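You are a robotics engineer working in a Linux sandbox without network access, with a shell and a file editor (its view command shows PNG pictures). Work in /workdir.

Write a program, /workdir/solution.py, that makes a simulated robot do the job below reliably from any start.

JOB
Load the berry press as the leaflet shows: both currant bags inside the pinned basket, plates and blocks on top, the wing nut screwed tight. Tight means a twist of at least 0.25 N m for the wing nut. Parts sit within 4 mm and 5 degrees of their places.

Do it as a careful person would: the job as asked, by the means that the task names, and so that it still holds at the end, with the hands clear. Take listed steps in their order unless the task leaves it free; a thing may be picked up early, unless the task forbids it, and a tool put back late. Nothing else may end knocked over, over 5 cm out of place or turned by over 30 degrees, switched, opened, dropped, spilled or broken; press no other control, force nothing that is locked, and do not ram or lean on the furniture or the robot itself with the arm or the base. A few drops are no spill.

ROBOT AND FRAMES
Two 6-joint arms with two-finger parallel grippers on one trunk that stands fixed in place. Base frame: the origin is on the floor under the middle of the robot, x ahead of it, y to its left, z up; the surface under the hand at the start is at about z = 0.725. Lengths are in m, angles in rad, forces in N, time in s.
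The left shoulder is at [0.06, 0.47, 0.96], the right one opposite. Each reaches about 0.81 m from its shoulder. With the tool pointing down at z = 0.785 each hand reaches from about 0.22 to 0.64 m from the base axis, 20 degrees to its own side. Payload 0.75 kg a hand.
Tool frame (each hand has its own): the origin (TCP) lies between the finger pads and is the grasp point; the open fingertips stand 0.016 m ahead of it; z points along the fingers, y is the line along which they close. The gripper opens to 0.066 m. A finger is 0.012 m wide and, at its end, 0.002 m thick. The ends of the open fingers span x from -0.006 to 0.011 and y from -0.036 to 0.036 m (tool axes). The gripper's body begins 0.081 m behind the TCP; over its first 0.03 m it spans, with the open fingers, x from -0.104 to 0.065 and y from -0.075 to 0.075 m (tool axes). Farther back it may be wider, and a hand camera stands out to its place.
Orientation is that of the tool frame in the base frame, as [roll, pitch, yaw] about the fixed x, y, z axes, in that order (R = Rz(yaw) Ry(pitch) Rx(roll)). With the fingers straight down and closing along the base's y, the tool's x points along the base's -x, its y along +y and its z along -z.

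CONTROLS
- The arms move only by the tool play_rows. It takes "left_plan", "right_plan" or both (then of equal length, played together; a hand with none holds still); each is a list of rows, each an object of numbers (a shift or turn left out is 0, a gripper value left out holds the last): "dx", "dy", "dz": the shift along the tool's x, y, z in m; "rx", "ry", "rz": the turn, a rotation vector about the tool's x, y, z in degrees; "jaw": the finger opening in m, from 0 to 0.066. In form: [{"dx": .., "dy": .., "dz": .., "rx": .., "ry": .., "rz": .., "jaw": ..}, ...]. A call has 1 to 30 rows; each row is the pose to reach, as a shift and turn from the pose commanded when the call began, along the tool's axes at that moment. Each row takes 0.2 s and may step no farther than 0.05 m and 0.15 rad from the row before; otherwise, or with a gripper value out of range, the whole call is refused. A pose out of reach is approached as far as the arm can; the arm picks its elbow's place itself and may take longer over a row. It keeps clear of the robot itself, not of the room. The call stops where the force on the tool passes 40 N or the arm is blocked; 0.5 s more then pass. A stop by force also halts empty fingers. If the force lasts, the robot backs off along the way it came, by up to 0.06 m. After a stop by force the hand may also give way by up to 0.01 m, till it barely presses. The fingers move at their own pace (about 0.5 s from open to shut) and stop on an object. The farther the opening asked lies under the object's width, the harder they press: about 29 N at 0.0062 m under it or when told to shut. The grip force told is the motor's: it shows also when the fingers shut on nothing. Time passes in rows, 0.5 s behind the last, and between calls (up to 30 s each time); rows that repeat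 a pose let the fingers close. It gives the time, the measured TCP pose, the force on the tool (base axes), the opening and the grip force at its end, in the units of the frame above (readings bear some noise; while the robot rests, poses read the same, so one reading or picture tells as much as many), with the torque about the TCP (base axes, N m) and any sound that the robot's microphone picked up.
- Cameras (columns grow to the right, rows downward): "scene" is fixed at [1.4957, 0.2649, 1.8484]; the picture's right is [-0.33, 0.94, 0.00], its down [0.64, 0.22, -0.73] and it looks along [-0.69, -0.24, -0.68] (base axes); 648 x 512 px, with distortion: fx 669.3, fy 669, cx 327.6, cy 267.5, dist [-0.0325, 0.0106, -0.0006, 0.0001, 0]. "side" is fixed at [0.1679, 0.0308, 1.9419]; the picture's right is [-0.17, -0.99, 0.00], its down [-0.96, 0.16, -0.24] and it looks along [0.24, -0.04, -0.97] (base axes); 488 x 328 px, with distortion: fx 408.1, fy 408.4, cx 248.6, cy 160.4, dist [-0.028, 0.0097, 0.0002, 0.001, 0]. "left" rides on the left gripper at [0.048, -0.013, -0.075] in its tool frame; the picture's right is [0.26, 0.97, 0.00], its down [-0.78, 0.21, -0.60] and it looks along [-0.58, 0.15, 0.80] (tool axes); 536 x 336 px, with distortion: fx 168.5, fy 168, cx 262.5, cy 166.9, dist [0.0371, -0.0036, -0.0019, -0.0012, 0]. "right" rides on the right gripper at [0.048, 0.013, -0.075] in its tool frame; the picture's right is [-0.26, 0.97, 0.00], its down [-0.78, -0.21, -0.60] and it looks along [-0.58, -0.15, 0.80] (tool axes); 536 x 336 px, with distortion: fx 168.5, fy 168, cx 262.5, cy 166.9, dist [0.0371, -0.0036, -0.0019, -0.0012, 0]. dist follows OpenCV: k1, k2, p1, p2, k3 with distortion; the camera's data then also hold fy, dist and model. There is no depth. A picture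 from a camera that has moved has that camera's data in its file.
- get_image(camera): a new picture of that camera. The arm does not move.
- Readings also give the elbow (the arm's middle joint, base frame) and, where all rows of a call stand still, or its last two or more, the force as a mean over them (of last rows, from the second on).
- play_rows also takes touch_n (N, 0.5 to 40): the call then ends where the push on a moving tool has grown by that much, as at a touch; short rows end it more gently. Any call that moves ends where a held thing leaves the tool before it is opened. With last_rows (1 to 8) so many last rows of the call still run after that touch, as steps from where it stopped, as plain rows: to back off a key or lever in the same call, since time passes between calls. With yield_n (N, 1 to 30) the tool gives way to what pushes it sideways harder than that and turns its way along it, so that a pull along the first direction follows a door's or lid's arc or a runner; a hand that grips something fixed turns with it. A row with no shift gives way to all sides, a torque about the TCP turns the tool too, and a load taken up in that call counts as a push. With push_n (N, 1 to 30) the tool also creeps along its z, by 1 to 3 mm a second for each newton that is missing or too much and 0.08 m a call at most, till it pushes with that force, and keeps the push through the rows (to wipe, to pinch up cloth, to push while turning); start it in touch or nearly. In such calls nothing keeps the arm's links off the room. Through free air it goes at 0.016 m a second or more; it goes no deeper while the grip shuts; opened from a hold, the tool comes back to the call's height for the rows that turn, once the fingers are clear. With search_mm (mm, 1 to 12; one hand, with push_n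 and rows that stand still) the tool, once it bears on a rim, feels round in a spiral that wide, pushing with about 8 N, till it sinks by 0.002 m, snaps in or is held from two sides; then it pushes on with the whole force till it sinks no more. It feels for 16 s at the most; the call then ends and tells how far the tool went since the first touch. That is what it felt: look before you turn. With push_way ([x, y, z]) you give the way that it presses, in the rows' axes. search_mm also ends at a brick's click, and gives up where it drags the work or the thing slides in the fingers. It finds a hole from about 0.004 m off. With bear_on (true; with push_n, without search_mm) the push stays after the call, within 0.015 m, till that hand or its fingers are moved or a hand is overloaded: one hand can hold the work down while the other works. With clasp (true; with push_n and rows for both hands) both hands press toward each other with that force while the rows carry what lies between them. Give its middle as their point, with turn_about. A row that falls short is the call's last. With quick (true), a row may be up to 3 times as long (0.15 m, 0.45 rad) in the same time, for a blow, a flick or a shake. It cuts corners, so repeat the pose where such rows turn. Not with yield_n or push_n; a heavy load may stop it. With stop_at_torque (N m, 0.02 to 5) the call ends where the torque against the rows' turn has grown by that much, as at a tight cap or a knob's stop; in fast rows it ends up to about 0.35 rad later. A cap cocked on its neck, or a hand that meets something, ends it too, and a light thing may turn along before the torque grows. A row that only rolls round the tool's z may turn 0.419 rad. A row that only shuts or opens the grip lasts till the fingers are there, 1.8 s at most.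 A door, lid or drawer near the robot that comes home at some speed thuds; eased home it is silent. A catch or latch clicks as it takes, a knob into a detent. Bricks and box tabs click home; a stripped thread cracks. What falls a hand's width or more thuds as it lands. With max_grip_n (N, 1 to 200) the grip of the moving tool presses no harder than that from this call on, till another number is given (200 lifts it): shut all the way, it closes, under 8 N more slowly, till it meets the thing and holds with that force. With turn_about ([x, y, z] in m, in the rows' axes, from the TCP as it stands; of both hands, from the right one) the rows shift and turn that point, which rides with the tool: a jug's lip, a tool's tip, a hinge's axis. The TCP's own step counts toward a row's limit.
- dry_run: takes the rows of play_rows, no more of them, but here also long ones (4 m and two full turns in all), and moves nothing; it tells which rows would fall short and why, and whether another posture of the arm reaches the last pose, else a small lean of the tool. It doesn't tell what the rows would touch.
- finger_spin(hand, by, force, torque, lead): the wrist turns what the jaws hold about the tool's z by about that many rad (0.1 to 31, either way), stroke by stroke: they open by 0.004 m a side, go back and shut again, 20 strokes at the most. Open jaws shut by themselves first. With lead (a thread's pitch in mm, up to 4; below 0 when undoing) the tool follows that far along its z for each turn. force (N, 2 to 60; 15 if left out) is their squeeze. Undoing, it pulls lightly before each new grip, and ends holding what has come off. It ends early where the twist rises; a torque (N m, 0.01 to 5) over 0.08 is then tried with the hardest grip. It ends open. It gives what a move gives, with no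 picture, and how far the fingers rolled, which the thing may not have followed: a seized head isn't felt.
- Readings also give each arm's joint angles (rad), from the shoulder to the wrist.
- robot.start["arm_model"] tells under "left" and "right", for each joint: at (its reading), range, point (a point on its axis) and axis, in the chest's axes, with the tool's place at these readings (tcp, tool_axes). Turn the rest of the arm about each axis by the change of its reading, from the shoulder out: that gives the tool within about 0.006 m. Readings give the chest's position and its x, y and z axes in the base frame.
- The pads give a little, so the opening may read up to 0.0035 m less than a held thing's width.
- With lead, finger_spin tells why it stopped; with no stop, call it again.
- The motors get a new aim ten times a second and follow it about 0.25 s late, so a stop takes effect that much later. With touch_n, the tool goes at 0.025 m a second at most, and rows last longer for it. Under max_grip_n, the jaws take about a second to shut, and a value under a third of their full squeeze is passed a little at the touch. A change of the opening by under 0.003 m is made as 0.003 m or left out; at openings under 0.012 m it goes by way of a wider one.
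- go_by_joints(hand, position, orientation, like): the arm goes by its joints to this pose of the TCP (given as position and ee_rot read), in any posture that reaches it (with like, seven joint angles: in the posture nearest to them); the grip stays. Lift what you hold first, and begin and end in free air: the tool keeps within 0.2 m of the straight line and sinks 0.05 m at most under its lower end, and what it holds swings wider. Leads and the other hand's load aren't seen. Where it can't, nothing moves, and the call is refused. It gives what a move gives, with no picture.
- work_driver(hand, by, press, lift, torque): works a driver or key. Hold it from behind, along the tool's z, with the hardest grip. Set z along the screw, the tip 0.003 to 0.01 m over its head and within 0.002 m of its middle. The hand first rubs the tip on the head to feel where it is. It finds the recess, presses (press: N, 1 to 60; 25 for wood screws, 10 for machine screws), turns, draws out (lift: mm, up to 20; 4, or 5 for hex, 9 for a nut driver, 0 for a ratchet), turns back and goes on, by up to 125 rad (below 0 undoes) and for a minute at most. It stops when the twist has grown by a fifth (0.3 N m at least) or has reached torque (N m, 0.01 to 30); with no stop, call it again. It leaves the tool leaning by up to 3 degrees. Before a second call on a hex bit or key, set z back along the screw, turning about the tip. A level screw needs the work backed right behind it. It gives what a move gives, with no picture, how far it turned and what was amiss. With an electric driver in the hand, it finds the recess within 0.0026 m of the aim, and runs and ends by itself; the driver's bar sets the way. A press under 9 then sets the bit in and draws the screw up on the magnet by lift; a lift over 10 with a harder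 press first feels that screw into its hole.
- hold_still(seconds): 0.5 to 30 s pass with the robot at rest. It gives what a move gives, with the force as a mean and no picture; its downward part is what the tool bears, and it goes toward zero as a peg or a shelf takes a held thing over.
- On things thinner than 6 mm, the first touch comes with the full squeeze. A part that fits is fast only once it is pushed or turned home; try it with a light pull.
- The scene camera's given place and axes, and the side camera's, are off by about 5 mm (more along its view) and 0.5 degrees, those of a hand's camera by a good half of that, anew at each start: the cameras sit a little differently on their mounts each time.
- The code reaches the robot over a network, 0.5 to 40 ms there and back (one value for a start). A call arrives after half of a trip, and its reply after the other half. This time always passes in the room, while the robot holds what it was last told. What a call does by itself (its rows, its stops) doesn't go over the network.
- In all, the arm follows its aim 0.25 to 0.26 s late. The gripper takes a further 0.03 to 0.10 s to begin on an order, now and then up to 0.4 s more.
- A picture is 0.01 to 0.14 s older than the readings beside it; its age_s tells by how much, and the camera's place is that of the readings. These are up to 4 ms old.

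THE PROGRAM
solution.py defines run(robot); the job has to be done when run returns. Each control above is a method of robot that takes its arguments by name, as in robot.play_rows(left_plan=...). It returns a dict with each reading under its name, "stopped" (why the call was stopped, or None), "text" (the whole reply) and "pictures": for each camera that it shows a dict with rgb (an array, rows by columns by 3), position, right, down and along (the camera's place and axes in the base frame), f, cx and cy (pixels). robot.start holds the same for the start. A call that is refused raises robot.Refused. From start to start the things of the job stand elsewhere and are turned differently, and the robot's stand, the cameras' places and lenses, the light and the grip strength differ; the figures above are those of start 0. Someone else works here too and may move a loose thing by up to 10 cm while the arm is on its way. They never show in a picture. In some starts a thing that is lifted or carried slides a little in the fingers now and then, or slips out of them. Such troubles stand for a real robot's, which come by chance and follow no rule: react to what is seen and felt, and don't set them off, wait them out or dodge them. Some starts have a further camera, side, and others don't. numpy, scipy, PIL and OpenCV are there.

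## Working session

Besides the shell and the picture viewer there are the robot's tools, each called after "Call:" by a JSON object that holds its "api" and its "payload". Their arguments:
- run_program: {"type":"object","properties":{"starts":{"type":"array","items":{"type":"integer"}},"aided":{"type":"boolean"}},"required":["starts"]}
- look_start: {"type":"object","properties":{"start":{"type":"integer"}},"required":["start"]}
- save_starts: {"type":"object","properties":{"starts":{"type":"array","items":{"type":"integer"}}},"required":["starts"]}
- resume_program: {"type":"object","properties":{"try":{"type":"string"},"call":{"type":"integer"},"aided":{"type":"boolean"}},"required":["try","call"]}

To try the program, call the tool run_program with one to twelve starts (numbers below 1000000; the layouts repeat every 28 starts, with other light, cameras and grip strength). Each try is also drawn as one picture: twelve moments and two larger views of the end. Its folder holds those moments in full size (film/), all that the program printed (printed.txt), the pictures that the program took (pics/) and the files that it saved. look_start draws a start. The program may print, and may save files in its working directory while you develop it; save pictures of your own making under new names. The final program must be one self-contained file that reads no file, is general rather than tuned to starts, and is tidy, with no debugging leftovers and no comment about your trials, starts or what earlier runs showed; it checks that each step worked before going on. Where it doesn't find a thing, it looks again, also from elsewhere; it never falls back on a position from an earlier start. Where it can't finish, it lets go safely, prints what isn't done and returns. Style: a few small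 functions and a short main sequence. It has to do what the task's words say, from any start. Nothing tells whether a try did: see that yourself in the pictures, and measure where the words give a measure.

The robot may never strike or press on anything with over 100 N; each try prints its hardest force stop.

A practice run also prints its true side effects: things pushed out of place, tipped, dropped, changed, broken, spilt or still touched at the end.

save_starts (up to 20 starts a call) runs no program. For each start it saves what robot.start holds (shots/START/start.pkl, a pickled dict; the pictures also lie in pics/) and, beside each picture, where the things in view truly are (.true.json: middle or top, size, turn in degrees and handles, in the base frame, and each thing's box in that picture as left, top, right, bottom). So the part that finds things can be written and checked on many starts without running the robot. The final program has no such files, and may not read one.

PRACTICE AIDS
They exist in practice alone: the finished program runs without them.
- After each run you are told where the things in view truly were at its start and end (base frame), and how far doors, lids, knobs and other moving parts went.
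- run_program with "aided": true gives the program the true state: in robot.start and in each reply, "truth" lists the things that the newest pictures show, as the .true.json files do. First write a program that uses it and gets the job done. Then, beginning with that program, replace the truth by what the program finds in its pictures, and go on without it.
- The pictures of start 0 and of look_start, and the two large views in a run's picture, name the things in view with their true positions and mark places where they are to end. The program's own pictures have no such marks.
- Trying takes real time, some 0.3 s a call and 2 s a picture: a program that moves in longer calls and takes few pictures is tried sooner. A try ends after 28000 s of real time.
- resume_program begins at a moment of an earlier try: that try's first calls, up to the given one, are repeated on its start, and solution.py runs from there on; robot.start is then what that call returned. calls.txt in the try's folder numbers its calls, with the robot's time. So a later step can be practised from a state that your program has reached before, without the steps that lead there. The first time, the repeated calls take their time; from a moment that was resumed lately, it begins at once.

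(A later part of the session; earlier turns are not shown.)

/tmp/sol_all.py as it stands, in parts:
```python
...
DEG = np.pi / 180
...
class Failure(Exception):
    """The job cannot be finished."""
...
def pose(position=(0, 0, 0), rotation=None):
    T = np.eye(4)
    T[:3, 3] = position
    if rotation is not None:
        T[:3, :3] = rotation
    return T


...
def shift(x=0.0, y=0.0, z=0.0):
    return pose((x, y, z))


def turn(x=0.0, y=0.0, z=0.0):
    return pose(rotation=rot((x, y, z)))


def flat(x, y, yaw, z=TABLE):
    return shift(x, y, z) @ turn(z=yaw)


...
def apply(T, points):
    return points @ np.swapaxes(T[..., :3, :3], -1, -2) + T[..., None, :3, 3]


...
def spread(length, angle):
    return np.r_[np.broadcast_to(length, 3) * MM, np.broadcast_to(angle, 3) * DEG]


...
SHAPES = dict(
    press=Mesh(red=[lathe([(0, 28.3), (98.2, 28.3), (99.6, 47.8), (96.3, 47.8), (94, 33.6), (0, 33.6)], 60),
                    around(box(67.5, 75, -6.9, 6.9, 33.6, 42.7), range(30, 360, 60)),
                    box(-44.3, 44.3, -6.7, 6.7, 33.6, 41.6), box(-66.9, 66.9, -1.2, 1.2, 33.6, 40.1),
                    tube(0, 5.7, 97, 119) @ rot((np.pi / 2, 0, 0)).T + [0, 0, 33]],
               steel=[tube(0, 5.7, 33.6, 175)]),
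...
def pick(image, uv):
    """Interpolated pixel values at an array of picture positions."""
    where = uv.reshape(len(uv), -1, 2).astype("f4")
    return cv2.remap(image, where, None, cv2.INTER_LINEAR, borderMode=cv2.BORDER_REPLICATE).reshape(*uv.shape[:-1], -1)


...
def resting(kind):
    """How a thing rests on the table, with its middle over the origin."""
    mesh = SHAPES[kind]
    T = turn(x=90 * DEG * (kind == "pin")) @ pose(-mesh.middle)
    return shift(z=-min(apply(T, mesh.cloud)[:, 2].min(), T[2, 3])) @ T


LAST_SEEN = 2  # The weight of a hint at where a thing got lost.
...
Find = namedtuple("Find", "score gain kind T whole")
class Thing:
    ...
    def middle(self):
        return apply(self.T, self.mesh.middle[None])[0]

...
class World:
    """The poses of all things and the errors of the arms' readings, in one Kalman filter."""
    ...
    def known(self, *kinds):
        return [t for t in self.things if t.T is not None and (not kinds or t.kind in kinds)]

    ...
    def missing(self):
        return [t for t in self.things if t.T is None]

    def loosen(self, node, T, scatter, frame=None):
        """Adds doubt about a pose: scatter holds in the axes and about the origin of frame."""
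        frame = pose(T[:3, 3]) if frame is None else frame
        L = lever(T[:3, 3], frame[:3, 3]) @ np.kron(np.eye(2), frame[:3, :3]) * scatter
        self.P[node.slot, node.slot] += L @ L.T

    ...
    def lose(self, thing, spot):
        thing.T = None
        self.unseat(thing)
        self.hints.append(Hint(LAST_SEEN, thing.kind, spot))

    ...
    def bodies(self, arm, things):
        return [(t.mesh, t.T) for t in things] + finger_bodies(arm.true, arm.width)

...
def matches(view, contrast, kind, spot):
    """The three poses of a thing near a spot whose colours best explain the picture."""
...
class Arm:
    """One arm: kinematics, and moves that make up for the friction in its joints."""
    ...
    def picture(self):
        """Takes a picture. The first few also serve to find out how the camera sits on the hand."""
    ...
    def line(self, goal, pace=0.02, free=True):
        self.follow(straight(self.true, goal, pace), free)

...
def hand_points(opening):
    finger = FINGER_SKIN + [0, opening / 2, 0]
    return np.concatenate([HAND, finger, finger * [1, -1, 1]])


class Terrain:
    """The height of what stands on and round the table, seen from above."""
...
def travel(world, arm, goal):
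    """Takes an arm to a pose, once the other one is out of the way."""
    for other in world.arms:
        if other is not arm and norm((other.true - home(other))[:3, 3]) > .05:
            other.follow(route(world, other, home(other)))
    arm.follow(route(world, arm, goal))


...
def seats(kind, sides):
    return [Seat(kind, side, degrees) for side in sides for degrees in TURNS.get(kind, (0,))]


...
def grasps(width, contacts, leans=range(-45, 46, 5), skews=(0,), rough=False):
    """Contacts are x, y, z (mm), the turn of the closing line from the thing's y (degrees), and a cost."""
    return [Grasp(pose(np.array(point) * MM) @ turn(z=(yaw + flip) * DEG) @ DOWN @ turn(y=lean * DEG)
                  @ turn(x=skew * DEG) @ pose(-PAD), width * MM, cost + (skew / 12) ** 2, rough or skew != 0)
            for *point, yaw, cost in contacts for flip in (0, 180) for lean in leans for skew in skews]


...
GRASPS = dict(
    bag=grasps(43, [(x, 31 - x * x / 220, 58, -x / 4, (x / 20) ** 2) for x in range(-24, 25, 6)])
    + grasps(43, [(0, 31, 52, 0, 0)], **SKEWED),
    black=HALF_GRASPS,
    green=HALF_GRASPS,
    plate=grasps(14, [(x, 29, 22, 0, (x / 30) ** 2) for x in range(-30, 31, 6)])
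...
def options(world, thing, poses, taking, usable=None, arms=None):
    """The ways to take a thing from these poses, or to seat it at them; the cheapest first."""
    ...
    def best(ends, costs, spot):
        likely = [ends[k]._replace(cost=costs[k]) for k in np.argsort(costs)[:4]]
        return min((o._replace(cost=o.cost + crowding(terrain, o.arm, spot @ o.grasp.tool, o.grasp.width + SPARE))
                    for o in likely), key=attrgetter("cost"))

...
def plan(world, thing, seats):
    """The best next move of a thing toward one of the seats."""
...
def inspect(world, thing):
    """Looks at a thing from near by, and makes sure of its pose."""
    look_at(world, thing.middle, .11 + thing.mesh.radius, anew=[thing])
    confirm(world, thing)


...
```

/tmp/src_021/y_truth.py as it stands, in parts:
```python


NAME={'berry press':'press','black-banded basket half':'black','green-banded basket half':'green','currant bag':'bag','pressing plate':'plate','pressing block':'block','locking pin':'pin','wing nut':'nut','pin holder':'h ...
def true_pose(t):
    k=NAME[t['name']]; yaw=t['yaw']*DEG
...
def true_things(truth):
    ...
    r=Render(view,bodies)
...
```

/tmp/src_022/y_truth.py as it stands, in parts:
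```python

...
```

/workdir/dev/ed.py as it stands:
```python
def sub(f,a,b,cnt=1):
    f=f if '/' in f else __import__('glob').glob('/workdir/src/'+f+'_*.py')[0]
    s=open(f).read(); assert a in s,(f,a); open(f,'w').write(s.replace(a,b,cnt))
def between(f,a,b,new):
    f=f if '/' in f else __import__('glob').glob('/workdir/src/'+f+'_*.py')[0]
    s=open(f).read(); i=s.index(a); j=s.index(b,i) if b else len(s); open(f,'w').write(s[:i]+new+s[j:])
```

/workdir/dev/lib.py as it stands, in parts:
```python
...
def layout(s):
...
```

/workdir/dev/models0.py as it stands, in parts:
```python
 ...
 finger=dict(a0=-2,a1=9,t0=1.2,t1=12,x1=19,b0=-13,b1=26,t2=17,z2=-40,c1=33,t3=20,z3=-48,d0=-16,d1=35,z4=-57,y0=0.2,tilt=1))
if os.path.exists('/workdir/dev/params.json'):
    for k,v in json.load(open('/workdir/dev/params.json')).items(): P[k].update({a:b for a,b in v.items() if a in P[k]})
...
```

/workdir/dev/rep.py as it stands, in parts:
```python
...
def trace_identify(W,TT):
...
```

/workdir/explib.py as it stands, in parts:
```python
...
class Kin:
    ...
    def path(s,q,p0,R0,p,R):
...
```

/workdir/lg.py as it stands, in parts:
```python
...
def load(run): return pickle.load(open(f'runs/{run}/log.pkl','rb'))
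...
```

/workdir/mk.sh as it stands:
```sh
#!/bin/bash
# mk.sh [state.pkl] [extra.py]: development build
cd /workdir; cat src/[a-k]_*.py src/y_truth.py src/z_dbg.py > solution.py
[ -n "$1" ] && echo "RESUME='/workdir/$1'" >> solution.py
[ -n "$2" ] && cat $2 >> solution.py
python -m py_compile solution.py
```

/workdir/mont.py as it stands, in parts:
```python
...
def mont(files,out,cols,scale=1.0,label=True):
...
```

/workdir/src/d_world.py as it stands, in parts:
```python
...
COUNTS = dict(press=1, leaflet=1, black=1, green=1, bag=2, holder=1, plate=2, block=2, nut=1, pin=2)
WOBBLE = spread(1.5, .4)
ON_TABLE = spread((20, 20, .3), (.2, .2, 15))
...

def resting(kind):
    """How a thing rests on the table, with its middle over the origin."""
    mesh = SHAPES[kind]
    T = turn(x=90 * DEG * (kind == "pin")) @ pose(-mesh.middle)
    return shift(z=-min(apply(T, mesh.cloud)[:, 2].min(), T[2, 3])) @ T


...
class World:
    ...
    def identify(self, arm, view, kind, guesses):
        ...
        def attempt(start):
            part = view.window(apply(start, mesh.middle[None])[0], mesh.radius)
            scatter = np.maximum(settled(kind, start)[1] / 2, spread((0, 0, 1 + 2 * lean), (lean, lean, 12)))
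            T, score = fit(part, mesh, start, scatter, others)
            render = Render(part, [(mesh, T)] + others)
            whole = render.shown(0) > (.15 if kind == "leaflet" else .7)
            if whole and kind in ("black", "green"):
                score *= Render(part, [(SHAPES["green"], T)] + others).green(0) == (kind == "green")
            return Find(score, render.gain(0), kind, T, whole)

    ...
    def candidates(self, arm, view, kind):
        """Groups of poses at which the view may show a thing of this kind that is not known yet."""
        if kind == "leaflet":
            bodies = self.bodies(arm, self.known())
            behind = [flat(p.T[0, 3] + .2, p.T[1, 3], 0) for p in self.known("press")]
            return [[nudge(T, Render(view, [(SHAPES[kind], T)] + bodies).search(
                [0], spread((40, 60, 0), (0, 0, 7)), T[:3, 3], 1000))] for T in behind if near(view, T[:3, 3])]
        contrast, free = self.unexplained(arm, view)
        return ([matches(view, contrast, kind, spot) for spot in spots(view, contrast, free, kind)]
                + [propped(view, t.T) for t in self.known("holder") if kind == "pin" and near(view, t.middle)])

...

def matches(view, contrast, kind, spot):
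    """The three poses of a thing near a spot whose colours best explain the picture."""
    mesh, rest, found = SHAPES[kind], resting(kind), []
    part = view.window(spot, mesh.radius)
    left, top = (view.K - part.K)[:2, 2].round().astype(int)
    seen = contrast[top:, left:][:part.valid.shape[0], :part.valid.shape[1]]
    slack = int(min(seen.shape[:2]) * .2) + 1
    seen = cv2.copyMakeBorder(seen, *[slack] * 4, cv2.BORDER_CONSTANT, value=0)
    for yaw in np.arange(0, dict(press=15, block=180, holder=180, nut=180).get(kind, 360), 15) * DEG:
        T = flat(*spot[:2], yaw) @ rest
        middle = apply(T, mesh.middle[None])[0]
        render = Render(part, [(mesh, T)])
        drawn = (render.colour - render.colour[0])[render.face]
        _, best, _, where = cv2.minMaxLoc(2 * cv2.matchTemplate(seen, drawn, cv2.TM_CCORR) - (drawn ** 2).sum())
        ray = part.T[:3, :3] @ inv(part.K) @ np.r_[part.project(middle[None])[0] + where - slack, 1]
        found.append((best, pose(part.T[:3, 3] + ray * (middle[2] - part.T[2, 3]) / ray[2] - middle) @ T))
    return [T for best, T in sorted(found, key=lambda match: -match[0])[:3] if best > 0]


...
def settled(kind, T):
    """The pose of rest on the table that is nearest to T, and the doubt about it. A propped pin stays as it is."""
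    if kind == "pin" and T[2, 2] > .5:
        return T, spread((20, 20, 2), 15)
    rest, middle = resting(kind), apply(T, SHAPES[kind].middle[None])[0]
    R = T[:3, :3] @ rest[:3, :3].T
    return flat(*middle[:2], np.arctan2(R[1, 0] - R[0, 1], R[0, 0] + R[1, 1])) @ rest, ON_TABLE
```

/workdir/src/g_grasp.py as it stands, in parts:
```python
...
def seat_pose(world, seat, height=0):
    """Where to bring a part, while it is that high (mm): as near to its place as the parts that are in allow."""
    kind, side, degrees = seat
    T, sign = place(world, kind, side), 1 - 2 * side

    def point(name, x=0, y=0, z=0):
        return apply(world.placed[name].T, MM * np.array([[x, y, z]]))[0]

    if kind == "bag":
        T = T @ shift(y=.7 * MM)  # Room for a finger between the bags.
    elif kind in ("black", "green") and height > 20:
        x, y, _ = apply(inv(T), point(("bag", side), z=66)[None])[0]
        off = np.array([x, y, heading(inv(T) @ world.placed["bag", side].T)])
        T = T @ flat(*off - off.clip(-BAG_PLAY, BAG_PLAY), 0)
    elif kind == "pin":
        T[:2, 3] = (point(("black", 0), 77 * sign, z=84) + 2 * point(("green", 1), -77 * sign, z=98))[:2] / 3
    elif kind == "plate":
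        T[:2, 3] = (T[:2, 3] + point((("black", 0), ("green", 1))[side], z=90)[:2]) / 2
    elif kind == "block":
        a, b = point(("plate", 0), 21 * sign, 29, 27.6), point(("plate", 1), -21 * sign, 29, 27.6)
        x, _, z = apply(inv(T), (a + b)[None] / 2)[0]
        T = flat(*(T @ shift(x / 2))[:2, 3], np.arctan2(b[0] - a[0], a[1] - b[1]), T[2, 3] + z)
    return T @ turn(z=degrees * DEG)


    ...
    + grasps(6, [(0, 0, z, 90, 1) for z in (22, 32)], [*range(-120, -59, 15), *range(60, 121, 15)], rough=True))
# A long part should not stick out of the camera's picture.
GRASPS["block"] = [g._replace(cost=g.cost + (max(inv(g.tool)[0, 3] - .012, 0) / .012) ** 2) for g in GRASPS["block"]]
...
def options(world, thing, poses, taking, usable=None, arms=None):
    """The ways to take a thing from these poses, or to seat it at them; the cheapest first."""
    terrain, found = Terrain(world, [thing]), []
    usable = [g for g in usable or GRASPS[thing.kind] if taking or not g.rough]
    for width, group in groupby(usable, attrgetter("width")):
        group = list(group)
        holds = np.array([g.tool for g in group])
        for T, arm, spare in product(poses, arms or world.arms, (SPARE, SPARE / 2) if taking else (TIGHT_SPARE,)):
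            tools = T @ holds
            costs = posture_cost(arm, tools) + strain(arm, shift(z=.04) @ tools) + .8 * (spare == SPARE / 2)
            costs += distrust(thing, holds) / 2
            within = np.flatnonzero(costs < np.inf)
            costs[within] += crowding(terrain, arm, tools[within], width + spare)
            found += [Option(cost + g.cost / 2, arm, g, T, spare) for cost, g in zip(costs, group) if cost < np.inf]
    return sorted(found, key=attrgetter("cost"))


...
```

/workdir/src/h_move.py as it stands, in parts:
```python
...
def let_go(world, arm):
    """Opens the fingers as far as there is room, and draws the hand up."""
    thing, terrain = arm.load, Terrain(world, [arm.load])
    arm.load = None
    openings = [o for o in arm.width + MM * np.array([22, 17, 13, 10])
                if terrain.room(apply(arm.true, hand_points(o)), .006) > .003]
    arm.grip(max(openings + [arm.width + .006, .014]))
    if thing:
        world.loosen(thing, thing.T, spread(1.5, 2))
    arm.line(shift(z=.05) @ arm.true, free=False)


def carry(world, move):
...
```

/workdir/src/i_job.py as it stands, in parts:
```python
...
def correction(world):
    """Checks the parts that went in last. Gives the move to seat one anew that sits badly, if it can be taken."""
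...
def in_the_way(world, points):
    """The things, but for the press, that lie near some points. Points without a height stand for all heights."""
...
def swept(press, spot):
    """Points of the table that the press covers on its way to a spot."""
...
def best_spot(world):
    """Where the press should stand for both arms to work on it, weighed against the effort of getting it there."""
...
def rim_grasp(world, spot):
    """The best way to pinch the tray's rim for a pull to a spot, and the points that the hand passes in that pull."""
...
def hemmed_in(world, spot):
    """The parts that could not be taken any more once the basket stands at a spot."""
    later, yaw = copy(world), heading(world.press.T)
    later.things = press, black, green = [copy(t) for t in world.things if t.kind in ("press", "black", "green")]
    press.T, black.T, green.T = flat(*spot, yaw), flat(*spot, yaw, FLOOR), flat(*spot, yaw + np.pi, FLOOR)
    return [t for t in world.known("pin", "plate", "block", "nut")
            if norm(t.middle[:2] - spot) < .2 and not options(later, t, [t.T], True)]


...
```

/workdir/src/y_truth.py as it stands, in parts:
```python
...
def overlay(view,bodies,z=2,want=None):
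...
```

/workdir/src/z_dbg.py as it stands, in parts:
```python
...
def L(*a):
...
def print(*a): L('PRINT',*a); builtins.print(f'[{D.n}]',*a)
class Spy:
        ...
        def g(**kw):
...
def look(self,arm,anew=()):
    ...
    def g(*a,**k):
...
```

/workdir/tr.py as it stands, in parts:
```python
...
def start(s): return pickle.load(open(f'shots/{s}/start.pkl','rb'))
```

```bash
cd /workdir; cat > dev/t_rim.py <<'E'
from lib import *
class Fake: pass
rb=Fake(); rb.start=pickle.load(open('shots/0/start.pkl','rb'))
def make(s):
    W=World(rb,[Arm(rb,h) for h in('left','right')])
    for k,T in layout(s): [t for t in W.missing() if t.kind==k][0].T=T
    pts=np.concatenate([apply(t.T,t.mesh.cloud) for t in W.known() if t.kind!='leaflet'])[:,:2]; W.extent=pts.min(0),pts.max(0)
    return W
if __name__=='__main__':
  for s in range(28):
    W=make(s); spot=best_spot(W); p=W.press
    if norm(spot-p.T[:2,3])<.02: print(s,'there'); continue
    b=in_the_way(W,swept(p,spot))+hemmed_in(W,spot)
    for t in b: t.T=None
    t0=time.time(); pick,passed=rim_grasp(W,spot); hb=in_the_way(W,passed)
    tool=p.T@pick.grasp.tool
    d=min((cKDTree(passed).query(apply(t.T,t.mesh.cloud))[0].min(),t.kind) for t in W.known() if t is not p)
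    print(s,(spot*1000).round(),[t.kind for t in b],pick.arm.name,round(pick.cost,1),'tilt',round(np.arccos(-tool[2,2])/DEG),'hand:',[t.kind for t in hb],'nearest %.0f %s'%(d[0]*1000,d[1]),'%.1fs'%(time.time()-t0))
E
./py dev/t_rim.py
```

```text
0 [427. -20.] ['green', 'bag'] right 0.0 tilt 10 hand: [] nearest 69 black 0.5s
1 [390. -40.] [] right 0.0 tilt 0 hand: [] nearest 39 black 0.6s
2 [370. -60.] ['block'] right 0.3 tilt 13 hand: [] nearest 68 green 0.6s
3 [410. -20.] [] left 0.0 tilt 0 hand: [] nearest 57 pin 0.7s
4 [390.   0.] ['green'] right 0.0 tilt 10 hand: [] nearest 107 block 0.5s
5 [390. -60.] ['block', 'block'] right 0.0 tilt 0 hand: [] nearest 39 green 0.6s
6 [370. -60.] [] right 0.0 tilt 0 hand: [] nearest 39 green 0.6s
7 [410. -20.] [] left 0.3 tilt 13 hand: ['green'] nearest 13 green 0.6s
8 [430. -20.] [] right 0.0 tilt 10 hand: [] nearest 63 green 0.6s
9 [370. -60.] ['block', 'block'] right 0.2 tilt 10 hand: [] nearest 85 green 0.6s
10 [390.   0.] [] left 0.0 tilt 10 hand: [] nearest 50 black 0.6s
11 [390.   0.] ['block', 'block'] right 0.0 tilt 10 hand: [] nearest 65 green 0.6s
12 [390. -20.] [] right 0.0 tilt 0 hand: [] nearest 41 green 0.7s
13 [390.   0.] [] left 0.0 tilt 0 hand: [] nearest 21 green 0.7s
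14 [395.   0.] ['block', 'block'] left 0.1 tilt 20 hand: [] nearest 68 green 0.6s
15 [459. -60.] [] right 0.0 tilt 10 hand: [] nearest 62 green 0.6s
16 [390.   0.] ['block', 'block'] left 0.1 tilt 20 hand: [] nearest 94 pin 0.6s
17 [370. -40.] [] left 0.0 tilt 0 hand: [] nearest 26 black 0.7s
18 [430. -20.] [] right 0.0 tilt 10 hand: [] nearest 16 green 0.6s
19 [390.   0.] ['bag', 'block', 'block'] left 0.1 tilt 20 hand: [] nearest 84 black 0.6s
20 [390.   0.] [] left 0.0 tilt 10 hand: [] nearest 28 black 0.6s
21 there
22 [370. -40.] [] right 0.0 tilt 0 hand: [] nearest 39 green 0.6s
23 [390.  20.] [] left 0.0 tilt 0 hand: [] nearest 71 green 0.7s
24 [390.   0.] [] left 0.0 tilt 10 hand: [] nearest 74 plate 0.7s
25 [390.   0.] [] left 0.0 tilt 0 hand: [] nearest 81 block 0.7s
26 [390.   0.] [] right 0.0 tilt 10 hand: [] nearest 30 green 0.7s
27 [390.   0.] ['black', 'green', 'block'] left 0.3 tilt 8 hand: [] nearest 98 pin 0.7s
```

```bash
cd /workdir; cat > /tmp/e2.py <<'E'
import sys; sys.path.insert(0,'/workdir/dev')
from ed import *
sub('d','''WOBBLE = spread''','''HALVES = ("black", "green")
WOBBLE = spread''')
sub('d','''def resting(kind):
    """How a thing rests on the table, with its middle over the origin."""
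    mesh = SHAPES[kind]
    T = turn(x=90 * DEG * (kind == "pin")) @ pose(-mesh.middle)
    return shift(z=-min(apply(T, mesh.cloud)[:, 2].min(), T[2, 3])) @ T
''','''def resting(kind, on_back=False):
    """How a thing rests on the table, with its middle over the origin."""
    mesh = SHAPES[kind]
    T = turn(x=90 * DEG * ((kind == "pin") - on_back)) @ pose(-mesh.middle)
    return shift(z=-min(apply(T, mesh.cloud)[:, 2].min(), T[2, 3])) @ T


def toppled(kind, T):
    """Whether this is a basket half that lies on its back."""
    return kind in HALVES and T[2, 1] < -.5
''')
sub('d','if whole and kind in ("black", "green"):','if whole and kind in HALVES:')
sub('d','''        return ([matches(view, contrast, kind, spot) for spot in spots(view, contrast, free, kind)]
''','''        fallen = kind in HALVES and any(hint[:2] == (LAST_SEEN, kind) for hint in self.hints)
        return ([matches(view, contrast, kind, spot, resting(kind, on_back))
                 for spot in spots(view, contrast, free, kind) for on_back in {False, fallen}]
''')
sub('d','''def matches(view, contrast, kind, spot):
    """The three poses of a thing near a spot whose colours best explain the picture."""
    mesh, rest, found = SHAPES[kind], resting(kind), []
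''','''def matches(view, contrast, kind, spot, rest):
    """The three poses of a thing that rests near a spot whose colours best explain the picture."""
    mesh, found = SHAPES[kind], []
''')
sub('d','''and the doubt about it. A propped pin stays as it is."""
    if kind == "pin" and T[2, 2] > .5:''','''and the doubt about it. What may lean stays as it is."""
    if kind == "pin" and T[2, 2] > .5 or toppled(kind, T):''')
sub('g','elif kind in ("black", "green") and height > 20:','elif kind in HALVES and height > 20:')
sub('g','''# A long part should''','''# A toppled half is taken across one of its edge boards, and is set down on its foot.
RIGHTING = [g for g in grasps(17, [(x, 4, 34, 90, 0) for x in (-56.5, 56.5)], [*range(-65, -49, 5), *range(50, 66, 5)],
                              (-8, 0, 8), True) if g.tool[1, 2] > 0]
# A long part should''')
sub('g','''    usable = [g for g in usable or GRASPS[thing.kind] if taking or not g.rough]
''','''    usable = usable or (RIGHTING if toppled(thing.kind, poses[0]) else GRASPS[thing.kind])
    usable = [g for g in usable if taking or not g.rough]
''')
sub('h','''        world.loosen(thing, thing.T, spread(1.5, 2))
''','''        world.loosen(thing, thing.T, spread(1.5, 2))
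    if thing and thing.kind in HALVES and inv(arm.in_hand)[2, 3] < .06:  # The fingers are under the half's eye.
        arm.line(arm.true @ shift(z=-.04), free=False)
''')
sub('i','t.kind in ("press", "black", "green")]','t.kind in ("press", *HALVES)]')
E
python /tmp/e2.py; grep -n "left the tool\|PRINT\|>> " runs/038_start274/log.txt | tail -12 | cut -c1-200; tail -32 runs/038_start274/log.txt | cut -c1-140
```

```text
108:>> correction c174 
113:>> take c182 green left cost 0.0 seat (1, 0) contact [ 0. 61. 86.] toolz [-0.09, 0.0, -1.0] spare 0.016 rough False
117:>> lower c190 
118:STOP play_rows stopped in row 6 (left hand): the held thing left the tool; the commanded pose is now the measured one
119:PRINT Trying again: the left arm was stopped: stopped in row 6 (left hand): the held thing left the tool; the commanded pose is now the measured one
120:>> recover c192 
121:>> let_go c192 
122:>> install c194 
123:>> correction c194 
197:PRINT Not done: the green is not to be found. Still to go in: green, pin, pin, plate, plate, block, block, nut. Nut tight: False.
198:>> recover c345 
199:>> let_go c345 
122 c288 392s l [522 178 248] w66.0 nut:0.62
123 c290 395s l [606 195 239] w66.0 nut:0.69
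124 c292 398s l [682 233 209] w66.0 
125 c294 401s l [318 365 250] w66.0 hol:0.75
126 c296 405s l [440 354 252] w66.0 hol:0.71 nut:0.56
127 c298 407s l [558 366 250] w66.0 nut:0.64
128 c300 410s l [617 322 241] w66.0 nut:0.62
129 c302 412s l [693 372 231] w66.0 
130 c304 415s l [319 555 252] w66.0 
131 c306 418s l [439 560 251] w66.0 
132 c308 421s l [558 554 246] w66.0 
133 c310 424s l [637 557 244] w66.0 
134 c313 426s l [692 550 221] w66.0 
135 c316 431s r [317 -35 250] w66.0 pre:0.46 bag:0.54
136 c318 434s r [397 -38 247] w66.0 pre:0.40 bla:0.50 bag:0.66 bag:0.40 blo:0.76
137 c320 436s r [486 -82 233] w66.0 
138 c322 440s r [ 608 -149  215] w66.0 
139 c324 442s r [ 665 -128  198] w66.0 
140 c326 445s r [ 320 -246  250] w66.0 blo:0.76
141 c328 448s r [ 437 -234  250] w66.0 bag:0.50 pla:0.71
142 c330 451s r [ 521 -223  247] w66.0 pla:0.66 blo:0.72
143 c332 454s r [ 607 -282  237] w66.0 blo:0.77
144 c334 457s r [ 682 -303  217] w66.0 blo:0.71
145 c337 460s r [ 319 -434  252] w66.0 pla:0.65
146 c339 463s r [ 439 -446  250] w66.0 pla:0.64 blo:0.76
147 c341 468s r [ 558 -434  250] w66.0 pla:0.59 blo:0.73
148 c343 470s r [ 636 -438  248] w66.0 pla:0.64
149 c345 472s r [ 694 -428  232] w66.0 pla:0.63
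PRINT Not done: the green is not to be found. Still to go in: green, pin, pin, plate, plate, block, block, nut. Nut tight: False.
>> recover c345 
>> let_go c345 
END 476s
```

```bash
cd /workdir; sed -n 113,145p runs/038_start274/log.txt | cut -c1-150; cat > dev/t_top.py <<'E'
from rep import *
run=sys.argv[1]; ims=[]
for n in map(int,sys.argv[2:]):
    W,arm,anew,TT=load(run,n); print(n,[t.kind for t in W.missing()]); trace_identify(W,TT); t0=time.time()
    v=W.look(arm,anew); g=W.known('green')
    print('  ->',[(t.kind,t.fit,t.middle.round(3),t.T[2,:3]) for t in g],'%.1fs'%(time.time()-t0))
    ims.append(overlay(v,W.bodies(arm,W.known()),1.4))
mont(ims,'v/a.png',2)
E
```

```text
>> take c182 green left cost 0.0 seat (1, 0) contact [ 0. 61. 86.] toolz [-0.09, 0.0, -1.0] spare 0.016 rough False
 75 c184 243s l [393 134 148] w24.1 gre:0.48 pin:0.59
 76 c186 244s l [395 134 118] w24.1 gre:0.46 pin:0.61
 77 c190 248s l [393 136 123] w8.4 *gre:0.46 pin:0.64 hand (0.1 1.2 -0.1 -0.5 -0.1 0.4)
>> lower c190 
STOP play_rows stopped in row 6 (left hand): the held thing left the tool; the commanded pose is now the measured one
PRINT Trying again: the left arm was stopped: stopped in row 6 (left hand): the held thing left the tool; the commanded pose is now the measured one
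>> recover c192 
>> let_go c192 
>> install c194 
>> correction c194 
 78 c196 252s l [390  -9 247] w66.0 pre:0.35 bla:0.51 bag:0.54 bag:0.44
 79 c199 256s l [356  -8 247] w66.0 pre:0.39 bla:0.55 bag:0.50 bag:0.46
   seat black 0 0.25 est(0.6 1.5 33.5 0.3 -0.1 -0.2) true(0.0 2.5 34.5 0.0 0.0 0.0) tilt 0
 80 c201 259s l [403 136 200] w66.0 hol:0.75
 81 c203 261s l [273  78 209] w66.0 
 82 c205 265s l [304 173 209] w66.0 
 83 c207 267s l [226 193 209] w66.0 hol:0.75
 84 c209 270s l [256 185 209] w66.0 hol:0.74
 85 c211 272s l [402 136 200] w66.0 hol:0.75
 86 c213 275s l [273  78 207] w66.0 
 87 c215 278s l [304 174 208] w66.0 
 88 c217 282s l [228 194 208] w66.0 hol:0.77
 89 c219 285s l [257  94 251] w66.0 bag:0.62 hol:0.78
 90 c221 288s l [378 106 249] w66.0 
 91 c223 291s l [463 119 248] w66.0 bla:0.45 nut:0.64
 92 c225 293s l [546 136 239] w66.0 hol:0.74
 93 c227 296s l [634 166 221] w66.0 
 94 c229 300s l [258 305 252] w66.0 
 95 c231 305s l [378 295 251] w66.0 hol:0.60
 96 c233 308s l [498 307 250] w66.0 nut:0.60
 97 c235 311s l [584 318 248] w66.0 nut:0.66
 98 c237 314s l [631 313 228] w66.0 nut:0.65
```

```bash
cd /workdir; ./py dev/t_top.py 038_start274 80 81 82 83 84 89
```

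```text
80 ['green', 'pin']
  -> [] 0.2s
81 ['green', 'pin']
   id pin [0.29 0.17] 0.06 -69 True near pin 68
   id green [0.22 0.15] 0.07 2145 True near green 11
   id green [0.23 0.14] 0.45 6109 True near green 9
   id pin [0.26 0.07] 0.33 5 True near pin 4
   id pin [0.24 0.21] 0.14 21 True near pin 48
  -> [('green', np.float64(0.4682825265010144), array([0.23, 0.14, 0.75]), array([-0.12, -0.99, -0.  ]))] 1.1s
82 ['green', 'pin', 'pin']
   id green [0.24 0.17] 0.0 307 True near green 33
   id green [0.26 0.15] 0.0 1923 True near green 35
   id green [0.19 0.35] 0.07 2115 False near pin 145
   id green [0.2  0.35] 0.07 -1251 False near pin 142
   id pin [0.24 0.09] 0.22 43 False near pin 27
   id pin [0.24 0.09] 0.21 53 True near pin 26
   id pin [0.26 0.09] 0.16 45 True near pin 19
   id pin [0.22 0.19] 0.25 51 True near green 58
  -> [] 1.5s
83 ['green', 'pin', 'pin']
   id green [0.21 0.15] 0.0 1081 True near green 24
   id green [0.23 0.14] 0.4 4650 True near green 9
   id pin [0.21 0.33] 0.15 2 True near pin 117
   id pin [0.25 0.18] 0.29 31 True near green 51
  -> [] 1.0s
84 ['green', 'pin', 'pin']
   id green [0.21 0.13] 0.09 1009 True near green 15
   id green [0.23 0.14] 0.42 5537 True near green 9
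   id pin [0.24 0.08] 0.14 28 True near pin 20
   id pin [0.24 0.08] 0.15 22 True near pin 18
   id pin [0.18 0.34] 0.12 5 True near pin 145
   id pin [0.18 0.34] 0.09 5 True near pin 142
  -> [('green', np.float64(0.4206430206563583), array([0.23, 0.14, 0.76]), array([-0.09, -1.  ,  0.02]))] 1.2s
89 ['green', 'pin', 'pin']
   id green [0.23 0.14] 0.09 1362 True near green 9
   id green [0.23 0.14] 0.39 4076 True near green 8
   id pin [0.26 0.1 ] 0.13 11 True near pin 31
   id pin [0.24 0.2 ] 0.23 24 True near pin 50
   id pin [0.24 0.2 ] 0.21 24 True near pin 52
   id pin [0.24 0.2 ] 0.24 24 True near pin 54
  -> [] 1.2s
```

View /workdir/v/a.png

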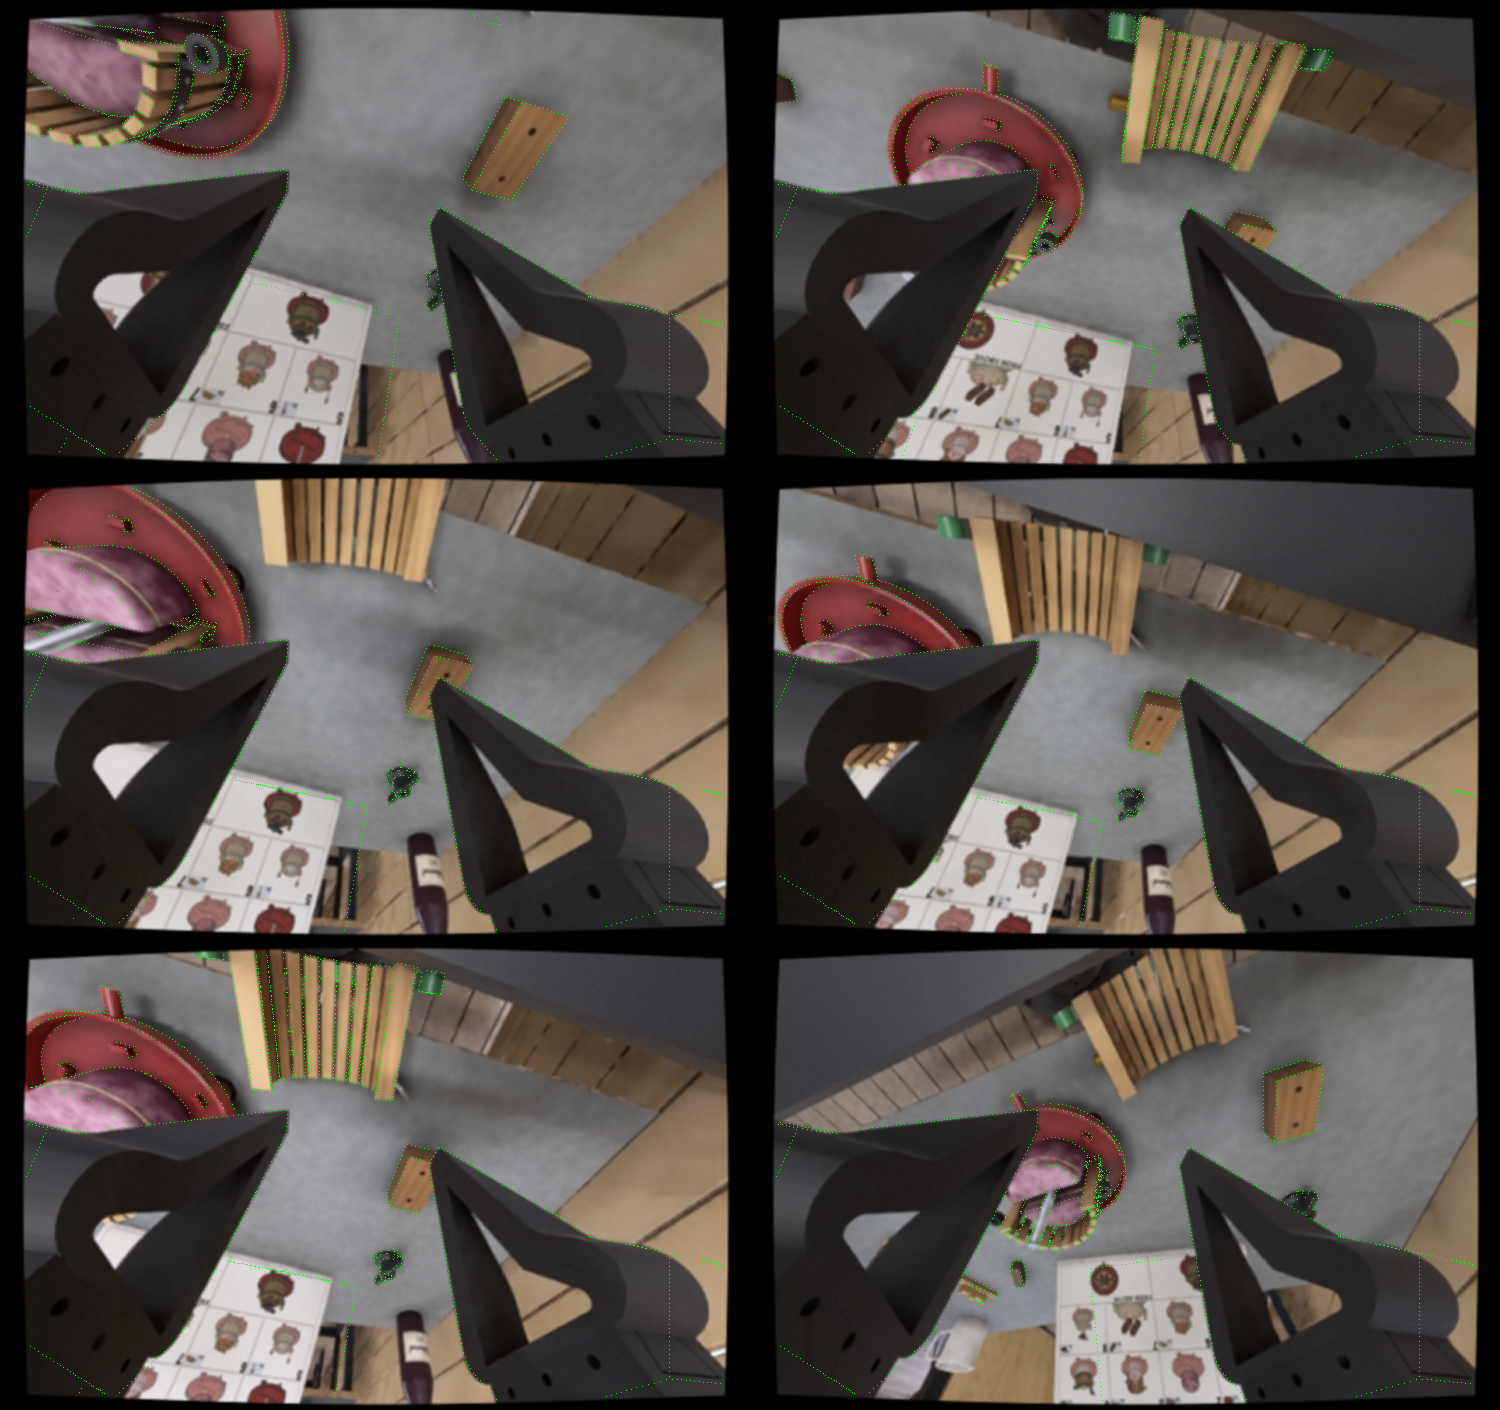

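```bash
cd /workdir; cat > /tmp/e3.py <<'E'
import sys; sys.path.insert(0,'/workdir/dev')
from ed import *
sub('d','''            return Find(score, render''','''                score *= 1 + .25 * toppled(kind, T)  # Its inside lies in the shade.
            return Find(score, render''')
E
python /tmp/e3.py; cat > dev/t_right.py <<'E'
from rep import *
W,arm,anew,TT=load('038_start274',81); W.look(arm,anew); g=W.known('green')[0]
print(len(RIGHTING)); t0=time.time()
picks=options(W,g,[g.T],True); print(len(picks),[(o.arm.name,round(o.cost,1)) for o in picks[:8]])
m=plan(W,g,seats('green',[1])); print(m.cost,m.arm and m.arm.name,m.where,m.seat,time.time()-t0)
# clearance of the hand from the half itself
for kind in HALVES:
  tree=cKDTree(SHAPES[kind].skin)
  print(kind,[round(tree.query(apply(gr.tool,hand_points(.033)))[0].min()*1000,1) for gr in RIGHTING[:24]])
# feasibility over the table
W.things=[t for t in W.things if t.kind in('press','green','black','leaflet')]
for x,y in ((.25,.15),(.3,.3),(.4,.2),(.55,.15),(.6,.35),(.7,.3)):
    r=[]
    for yaw in range(0,360,45):
        g.T=flat(x,y,yaw*DEG)@resting('green',True); m=plan(W,g,seats('green',[1])); r.append(round(m.cost,1))
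    print(x,y,r)
E
./py dev/t_right.py
```

```text
48
0 []
inf None None None 0.24127459526062012
black [np.float64(7.9), np.float64(8.5), np.float64(8.3), np.float64(7.7), np.float64(8.4), np.float64(8.0), np.float64(7.6), np.float64(8.4), np.float64(7.8), np.float64(7.4), np.float64(6.4), np.float64(5.8), np.float64(7.5), np.float64(7.5), np.float64(7.6), np.float64(7.8), np.float64(8.4), np.float64(7.6), np.float64(8.0), np.float64(8.4), np.float64(7.7), np.float64(8.3), np.float64(8.5), np.float64(7.9)]
green [np.float64(7.9), np.float64(8.5), np.float64(8.3), np.float64(7.7), np.float64(8.4), np.float64(8.0), np.float64(7.6), np.float64(8.4), np.float64(7.8), np.float64(7.6), np.float64(8.4), np.float64(7.6), np.float64(7.7), np.float64(8.4), np.float64(7.6), np.float64(7.8), np.float64(8.4), np.float64(7.6), np.float64(8.0), np.float64(8.4), np.float64(7.7), np.float64(8.3), np.float64(8.5), np.float64(7.9)]
0.25 0.15 [np.float64(3.1), inf, inf, np.float64(4.4), np.float64(3.1), np.float64(3.3), np.float64(3.2), np.float64(3.2)]
0.3 0.3 [np.float64(2.9), np.float64(3.8), np.float64(2.9), np.float64(2.8), np.float64(3.0), np.float64(3.2), np.float64(3.2), np.float64(3.0)]
0.4 0.2 [np.float64(2.8), np.float64(3.6), np.float64(2.8), np.float64(2.8), np.float64(2.8), np.float64(3.0), np.float64(2.8), np.float64(2.8)]
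0.55 0.15 [np.float64(3.0), np.float64(3.2), np.float64(3.0), np.float64(2.9), np.float64(3.3), inf, inf, np.float64(2.9)]
0.6 0.35 [np.float64(2.9), np.float64(2.9), np.float64(3.3), np.float64(3.1), np.float64(3.1), np.float64(3.6), inf, np.float64(3.0)]
0.7 0.3 [np.float64(3.5), np.float64(3.3), np.float64(3.3), np.float64(3.2), inf, inf, inf, inf]
```

```bash
cd /workdir; cat > /tmp/e3.py <<'E'
import sys; sys.path.insert(0,'/workdir/dev')
from ed import *
between('g','RIGHTING = [','# A long part','''RIGHTING = [g for z, lean in ((34, 50), (34, 57), (43, 64), (48, 70), (53, 75))
            for g in grasps(17, [(x, 4, z, 90, 0) for x in (-56.5, 56.5)], (-lean, lean), (-8, 0, 8), True)
            if g.tool[1, 2] > 0]
''')
E
python /tmp/e3.py; sed -i 's/for gr in RIGHTING\[:24\]\])/for gr in RIGHTING[::3]].__repr__().replace("np.float64",""))/; s/print(x,y,r)/print(x,y,np.array(r))/' dev/t_right.py; ./py dev/t_right.py
```

```text
60
25 [('left', np.float64(0.1)), ('left', np.float64(0.1)), ('left', np.float64(0.3)), ('left', np.float64(0.3)), ('right', np.float64(0.3)), ('right', np.float64(0.3)), ('left', np.float64(0.3)), ('right', np.float64(0.3))]
3.511464141429625 left [[-0.94 -0.34  0.    0.33]
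 [ 0.34 -0.94  0.    0.15]
 [ 0.    0.    1.    0.72]
 [ 0.    0.    0.    1.  ]] None 0.7050905227661133
black [(7.4), (7.5), (5.8), (7.6), (7.7), (7.9), (7.6), (7.7), (7.9), (8.3), (7.8), (7.9), (7.8), (7.3), (6.7), (8.2), (5.6), (4.5), (4.2), (6.1)]
green [(7.6), (7.7), (7.5), (7.6), (7.7), (7.9), (7.6), (7.7), (7.9), (8.3), (7.8), (7.9), (8.1), (8.3), (8.0), (8.2), (8.3), (8.3), (8.2), (8.4)]
0.25 0.15 [3.1 4.8 3.4 3.5 3.1 3.2 3.2 3.2]
0.3 0.3 [2.9 3.7 2.9 2.8 3.  3.1 3.1 3. ]
0.4 0.2 [2.8 3.6 2.8 2.8 2.8 2.9 2.8 2.8]
0.55 0.15 [3.  3.3 3.  2.9 3.3 inf inf 2.9]
0.6 0.35 [2.9 2.9 3.3 3.1 3.1 3.7 inf 2.9]
0.7 0.3 [3.4 3.3 3.3 3.2 inf inf inf inf]
```

```bash
cd /workdir; ./mk.sh runs/038_start274/state_194.pkl
```

```text
(no output)
```

Call:
{"api": "resume_program", "payload": {"try": "038_start274", "call": 194, "aided": true}}

```text
start 274: the program ran to its end; ended at 1720 s after 935 calls; force stops 0; side effects: none; picture: runs/040_start274/film.png
truly, at the start (base frame, m): berry press middle [0.434, -0.092, 0.812], turned -87.0 degrees; black-banded basket half middle [0.535, 0.141, 0.775], turned -88.0 degrees; green-banded basket half middle [0.426, 0.131, 0.775], turned 89.0 degrees; currant bag middle [0.534, -0.309, 0.761], turned -94.0 degrees; pressing plate middle [0.661, -0.463, 0.742], turned -167.0 degrees; pressing block middle [0.319, -0.298, 0.737], turned -16.0 degrees; locking pin middle [0.264, 0.093, 0.733], turned -6.0 degrees; currant bag middle [0.441, -0.294, 0.761], turned 53.0 degrees; pressing plate middle [0.452, -0.486, 0.742], turned 74.0 degrees; pressing block middle [0.632, -0.305, 0.737], turned 64.0 degrees; locking pin middle [0.296, 0.19, 0.733], turned -4.0 degrees; wing nut middle [0.607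, 0.315, 0.745], turned 166.0 degrees; pin holder middle [0.39, 0.285, 0.742], turned 0.0 degrees
truly, at the end (base frame, m): berry press middle [0.362, -0.045, 0.812], turned -90.0 degrees; black-banded basket half middle [0.4, -0.044, 0.809], turned -90.0 degrees; green-banded basket half middle [0.342, -0.044, 0.809], turned 90.0 degrees; currant bag middle [0.404, -0.045, 0.795], turned -90.0 degrees; pressing plate middle [0.338, -0.045, 0.848], turned 90.0 degrees; pressing block middle [0.37, -0.023, 0.871], turned 92.0 degrees; locking pin middle [0.371, -0.121, 0.848], turned 115.0 degrees; currant bag middle [0.339, -0.045, 0.795], turned 91.0 degrees; pressing plate middle [0.404, -0.044, 0.848], turned -90.0 degrees; pressing block middle [0.371, -0.065, 0.871], turned 92.0 degrees; locking pin middle [0.371, 0.033, 0.848], turned -116.0 degrees; wing nut middle [0.372, -0.045, 0.902], turned 110.0 degrees; pin holder middle [0.391, 0.286, 0.742], turned 1.0 degrees
```

```bash
cd /workdir; head -48 runs/040_start274/log.txt | cut -c1-190; cat dev/m.py | head -12
```

```text
>> install c194 
>> correction c194 
 78 c196 132s l [389  -8 247] w66.0 pre:0.35 bla:0.51 bag:0.52 bag:0.43
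 79 c199 136s l [355  -8 247] w66.0 pre:0.39 bla:0.55 bag:0.52 bag:0.45
   seat black 0 0.25 est(0.5 1.4 33.5 0.2 -0.1 -0.1) true(0.0 2.5 34.5 0.0 0.0 0.0) tilt 0
 80 c201 139s l [404 136 200] w66.0 hol:0.75
 81 c203 142s l [273  78 209] w66.0 gre:0.45
 82 c205 144s l [304 173 209] w66.0 gre:0.41
 83 c207 147s l [244 142 243] w66.0 gre:0.44
>> take c207 green left cost 3.3 seat None contact [-56.5   4.   48. ] toolz [0.0, 0.94, -0.34] spare 0.016 rough True
 84 c210 152s l [236  92 130] w33.0 gre:0.37
 85 c212 153s l [238  89  97] w33.0 gre:0.50
 86 c216 157s l [236  91 104] w16.9 *gre:0.52 hand (0.4 0.7 -1.8 0.3 0.4 0.1)
>> lower c216 
 87 c219 163s l [387 137  85] w16.9 *gre:0.38 hand (0.4 0.7 -1.8 0.3 0.4 0.1) goal (2.1 0.2 29.5 -0.0 -0.6 -0.1)
 88 c221 164s l [386 137  64] w16.9 *gre:0.35 hand (0.4 0.7 -1.8 0.3 0.4 0.1) goal (0.8 0.1 8.7 0.2 -0.2 -0.2)
 89 c223 166s l [387 136  55] w16.8 *gre:0.48 hand (0.7 0.4 -3.2 2.0 0.2 0.5) goal (1.4 0.3 -0.2 -0.3 0.1 -1.8)
>> let_go c223 
 90 c227 169s l [401 172 115] w38.8 
>> install c227 
>> correction c227 
 91 c230 173s l [388  -6 243] w65.8 pre:0.35 bla:0.52 bag:0.54 bag:0.48
 92 c233 176s l [355  -7 246] w65.8 pre:0.39 bla:0.56 bag:0.52 bag:0.42
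   seat black 0 0.27 est(0.4 1.0 33.8 -0.0 0.0 -0.2) true(0.0 2.5 34.5 0.0 0.0 0.0) tilt 0
 93 c235 179s l [272  77 208] w65.8 gre:0.51 pin:0.57 pin:0.54
 94 c237 182s l [330 122 262] w65.8 gre:0.52 bag:0.53 hol:0.74 pin:0.56
>> take c237 green left cost 0.0 seat (1, 0) contact [ 0. 61. 86.] toolz [-0.09, 0.0, -1.0] spare 0.016 rough False
 95 c240 187s l [306  98 147] w24.1 gre:0.56 bag:0.44 pin:0.62
 96 c242 188s l [306  98 116] w24.1 gre:0.56
 97 c246 190s l [304 100 122] w8.4 *gre:0.58 hand (0.4 0.4 -0.9 0.0 0.1 0.2)
>> lower c246 
 98 c250 201s l [305 -36 235] w8.4 pre:0.40 *gre:0.52 bag:0.56 bag:0.43 hand (0.4 0.4 -0.9 0.0 0.1 0.1) goal (-7.6 1.5 105.3 0.8 0.6 -0.2)
 99 c252 203s l [312 -36 209] w8.4 pre:0.39 *gre:0.53 bag:0.31 bag:0.40 hand (0.4 0.4 -0.9 0.0 0.1 0.1) goal (0.5 1.9 79.9 0.5 0.0 0.1)
100 c254 204s l [312 -36 208] w8.4 pre:0.40 *gre:0.52 bag:0.28 bag:0.37 hand (0.4 0.4 -0.9 0.0 0.1 0.1) goal (-0.1 1.9 78.2 0.4 0.1 0.1)
101 c256 205s l [312 -36 187] w8.4 pre:0.40 *gre:0.51 bag:0.22 bag:0.40 hand (0.4 0.4 -0.9 0.0 0.1 0.1) goal (-0.7 1.6 57.0 0.4 0.3 -0.0)
102 c258 207s l [312 -36 167] w8.4 pre:0.41 *gre:0.50 bag:0.26 bag:0.37 hand (0.4 0.4 -0.9 0.0 0.1 0.1) goal (0.8 1.1 37.8 0.2 0.0 -0.1)
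103 c260 208s l [310 -36 143] w8.4 pre:0.45 *gre:0.51 bag:0.30 bag:0.40 hand (0.4 0.4 -0.9 0.0 0.1 0.2) goal (-2.0 1.2 13.6 0.3 0.2 0.2)
104 c262 210s l [310 -37 130] w8.4 pre:0.44 *gre:0.49 bag:0.43 hand (0.4 0.4 -0.9 0.0 0.1 0.2) goal (-1.4 0.5 0.7 0.1 0.0 0.3)
105 c264 212s l [312 -38 130] w8.4 pre:0.45 *gre:0.48 bag:0.29 bag:0.38 hand (0.4 0.4 -0.9 0.0 0.1 0.2) goal (-0.0 -1.1 0.9 -0.1 0.1 0.2)
>> let_go c264 
106 c267 214s l [314 -38 180] w30.4 pre:0.41 gre:0.53 bag:0.38 bag:0.48 pin:0.54
>> install c267 
>> correction c267 
107 c271 218s l [388  -8 253] w66.0 pre:0.33 bla:0.45 gre:0.45 bag:0.62 bag:0.43
108 c274 221s l [355  -8 247] w66.0 pre:0.33 bla:0.49 gre:0.47 bag:0.50 bag:0.41 pin:0.55 pin:0.51
   seat green 1 0.35 est(1.4 0.4 33.9 0.1 -0.2 -180.0) true(2.0 -1.5 34.5 0.0 0.0 180.0) tilt 0
109 c276 226s l [269 204 171] w66.0 hol:0.77 pin:0.60 pin:0.61
>> take c276 pin left cost 3.4 seat None contact [ 0.  0. 51.] toolz [-0.1, -0.98, 0.17] spare 0.016 rough True
import sys,cv2,numpy as np
run=sys.argv[1]; ims=[]
for n in sys.argv[2:]:
    im=cv2.imread(f'/workdir/runs/{run}/dbg/{int(n):03d}.jpg')[60:600,230:850].copy(); cv2.putText(im,n,(5,25),0,.8,(0,255,255),2); ims.append(im)
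while len(ims)%3: ims.append(0*ims[0])
cv2.imwrite('/workdir/v/a.png',np.vstack([np.hstack(ims[i:i+3]) for i in range(0,len(ims),3)]))
```

```bash
cd /workdir; cat > dev/x_topple.py <<'E'

_s2,_i2=survey,install
def survey(w):
    _s2(w); best=None
    for t in w.known(*HALVES):
        ter=Terrain(w,[t]); land=t.T@shift(y=.066,z=.066)@turn(x=-np.pi/2)
        room=ter.room(apply(land,t.mesh.cloud)+[0,0,.004],.012); 
        o=options(w,t,[t.T],True)
        inside=(apply(land,t.mesh.cloud)[:,0].min()>.2)
        if o and (best is None or room+inside>best[0]): best=(room+inside,t,o[0])
    _,t,o=best; arm=o.arm; L('TOPPLE',t.kind,best[0]); inspect(w,t); arm.jaw=0.0
    T=t.T@o.grasp.tool; T[:3,3]=apply(t.T,np.array([[0,.03,.098]]))[0]
    travel(w,arm,shift(z=.05)@T); w.look(arm); arm.line(T); d=t.T[:3,1]*.085
    arm.line(shift(*d)@T,.01,False); arm.line(shift(z=.08)@arm.true,free=False); w.lose(t,t.middle+d)
    return True
def install(w):
    if ('green',1) in w.placed: correction(w); raise Failure('test over')
    return _i2(w)
E
./mk.sh "" dev/x_topple.py
```

```text
(no output)
```

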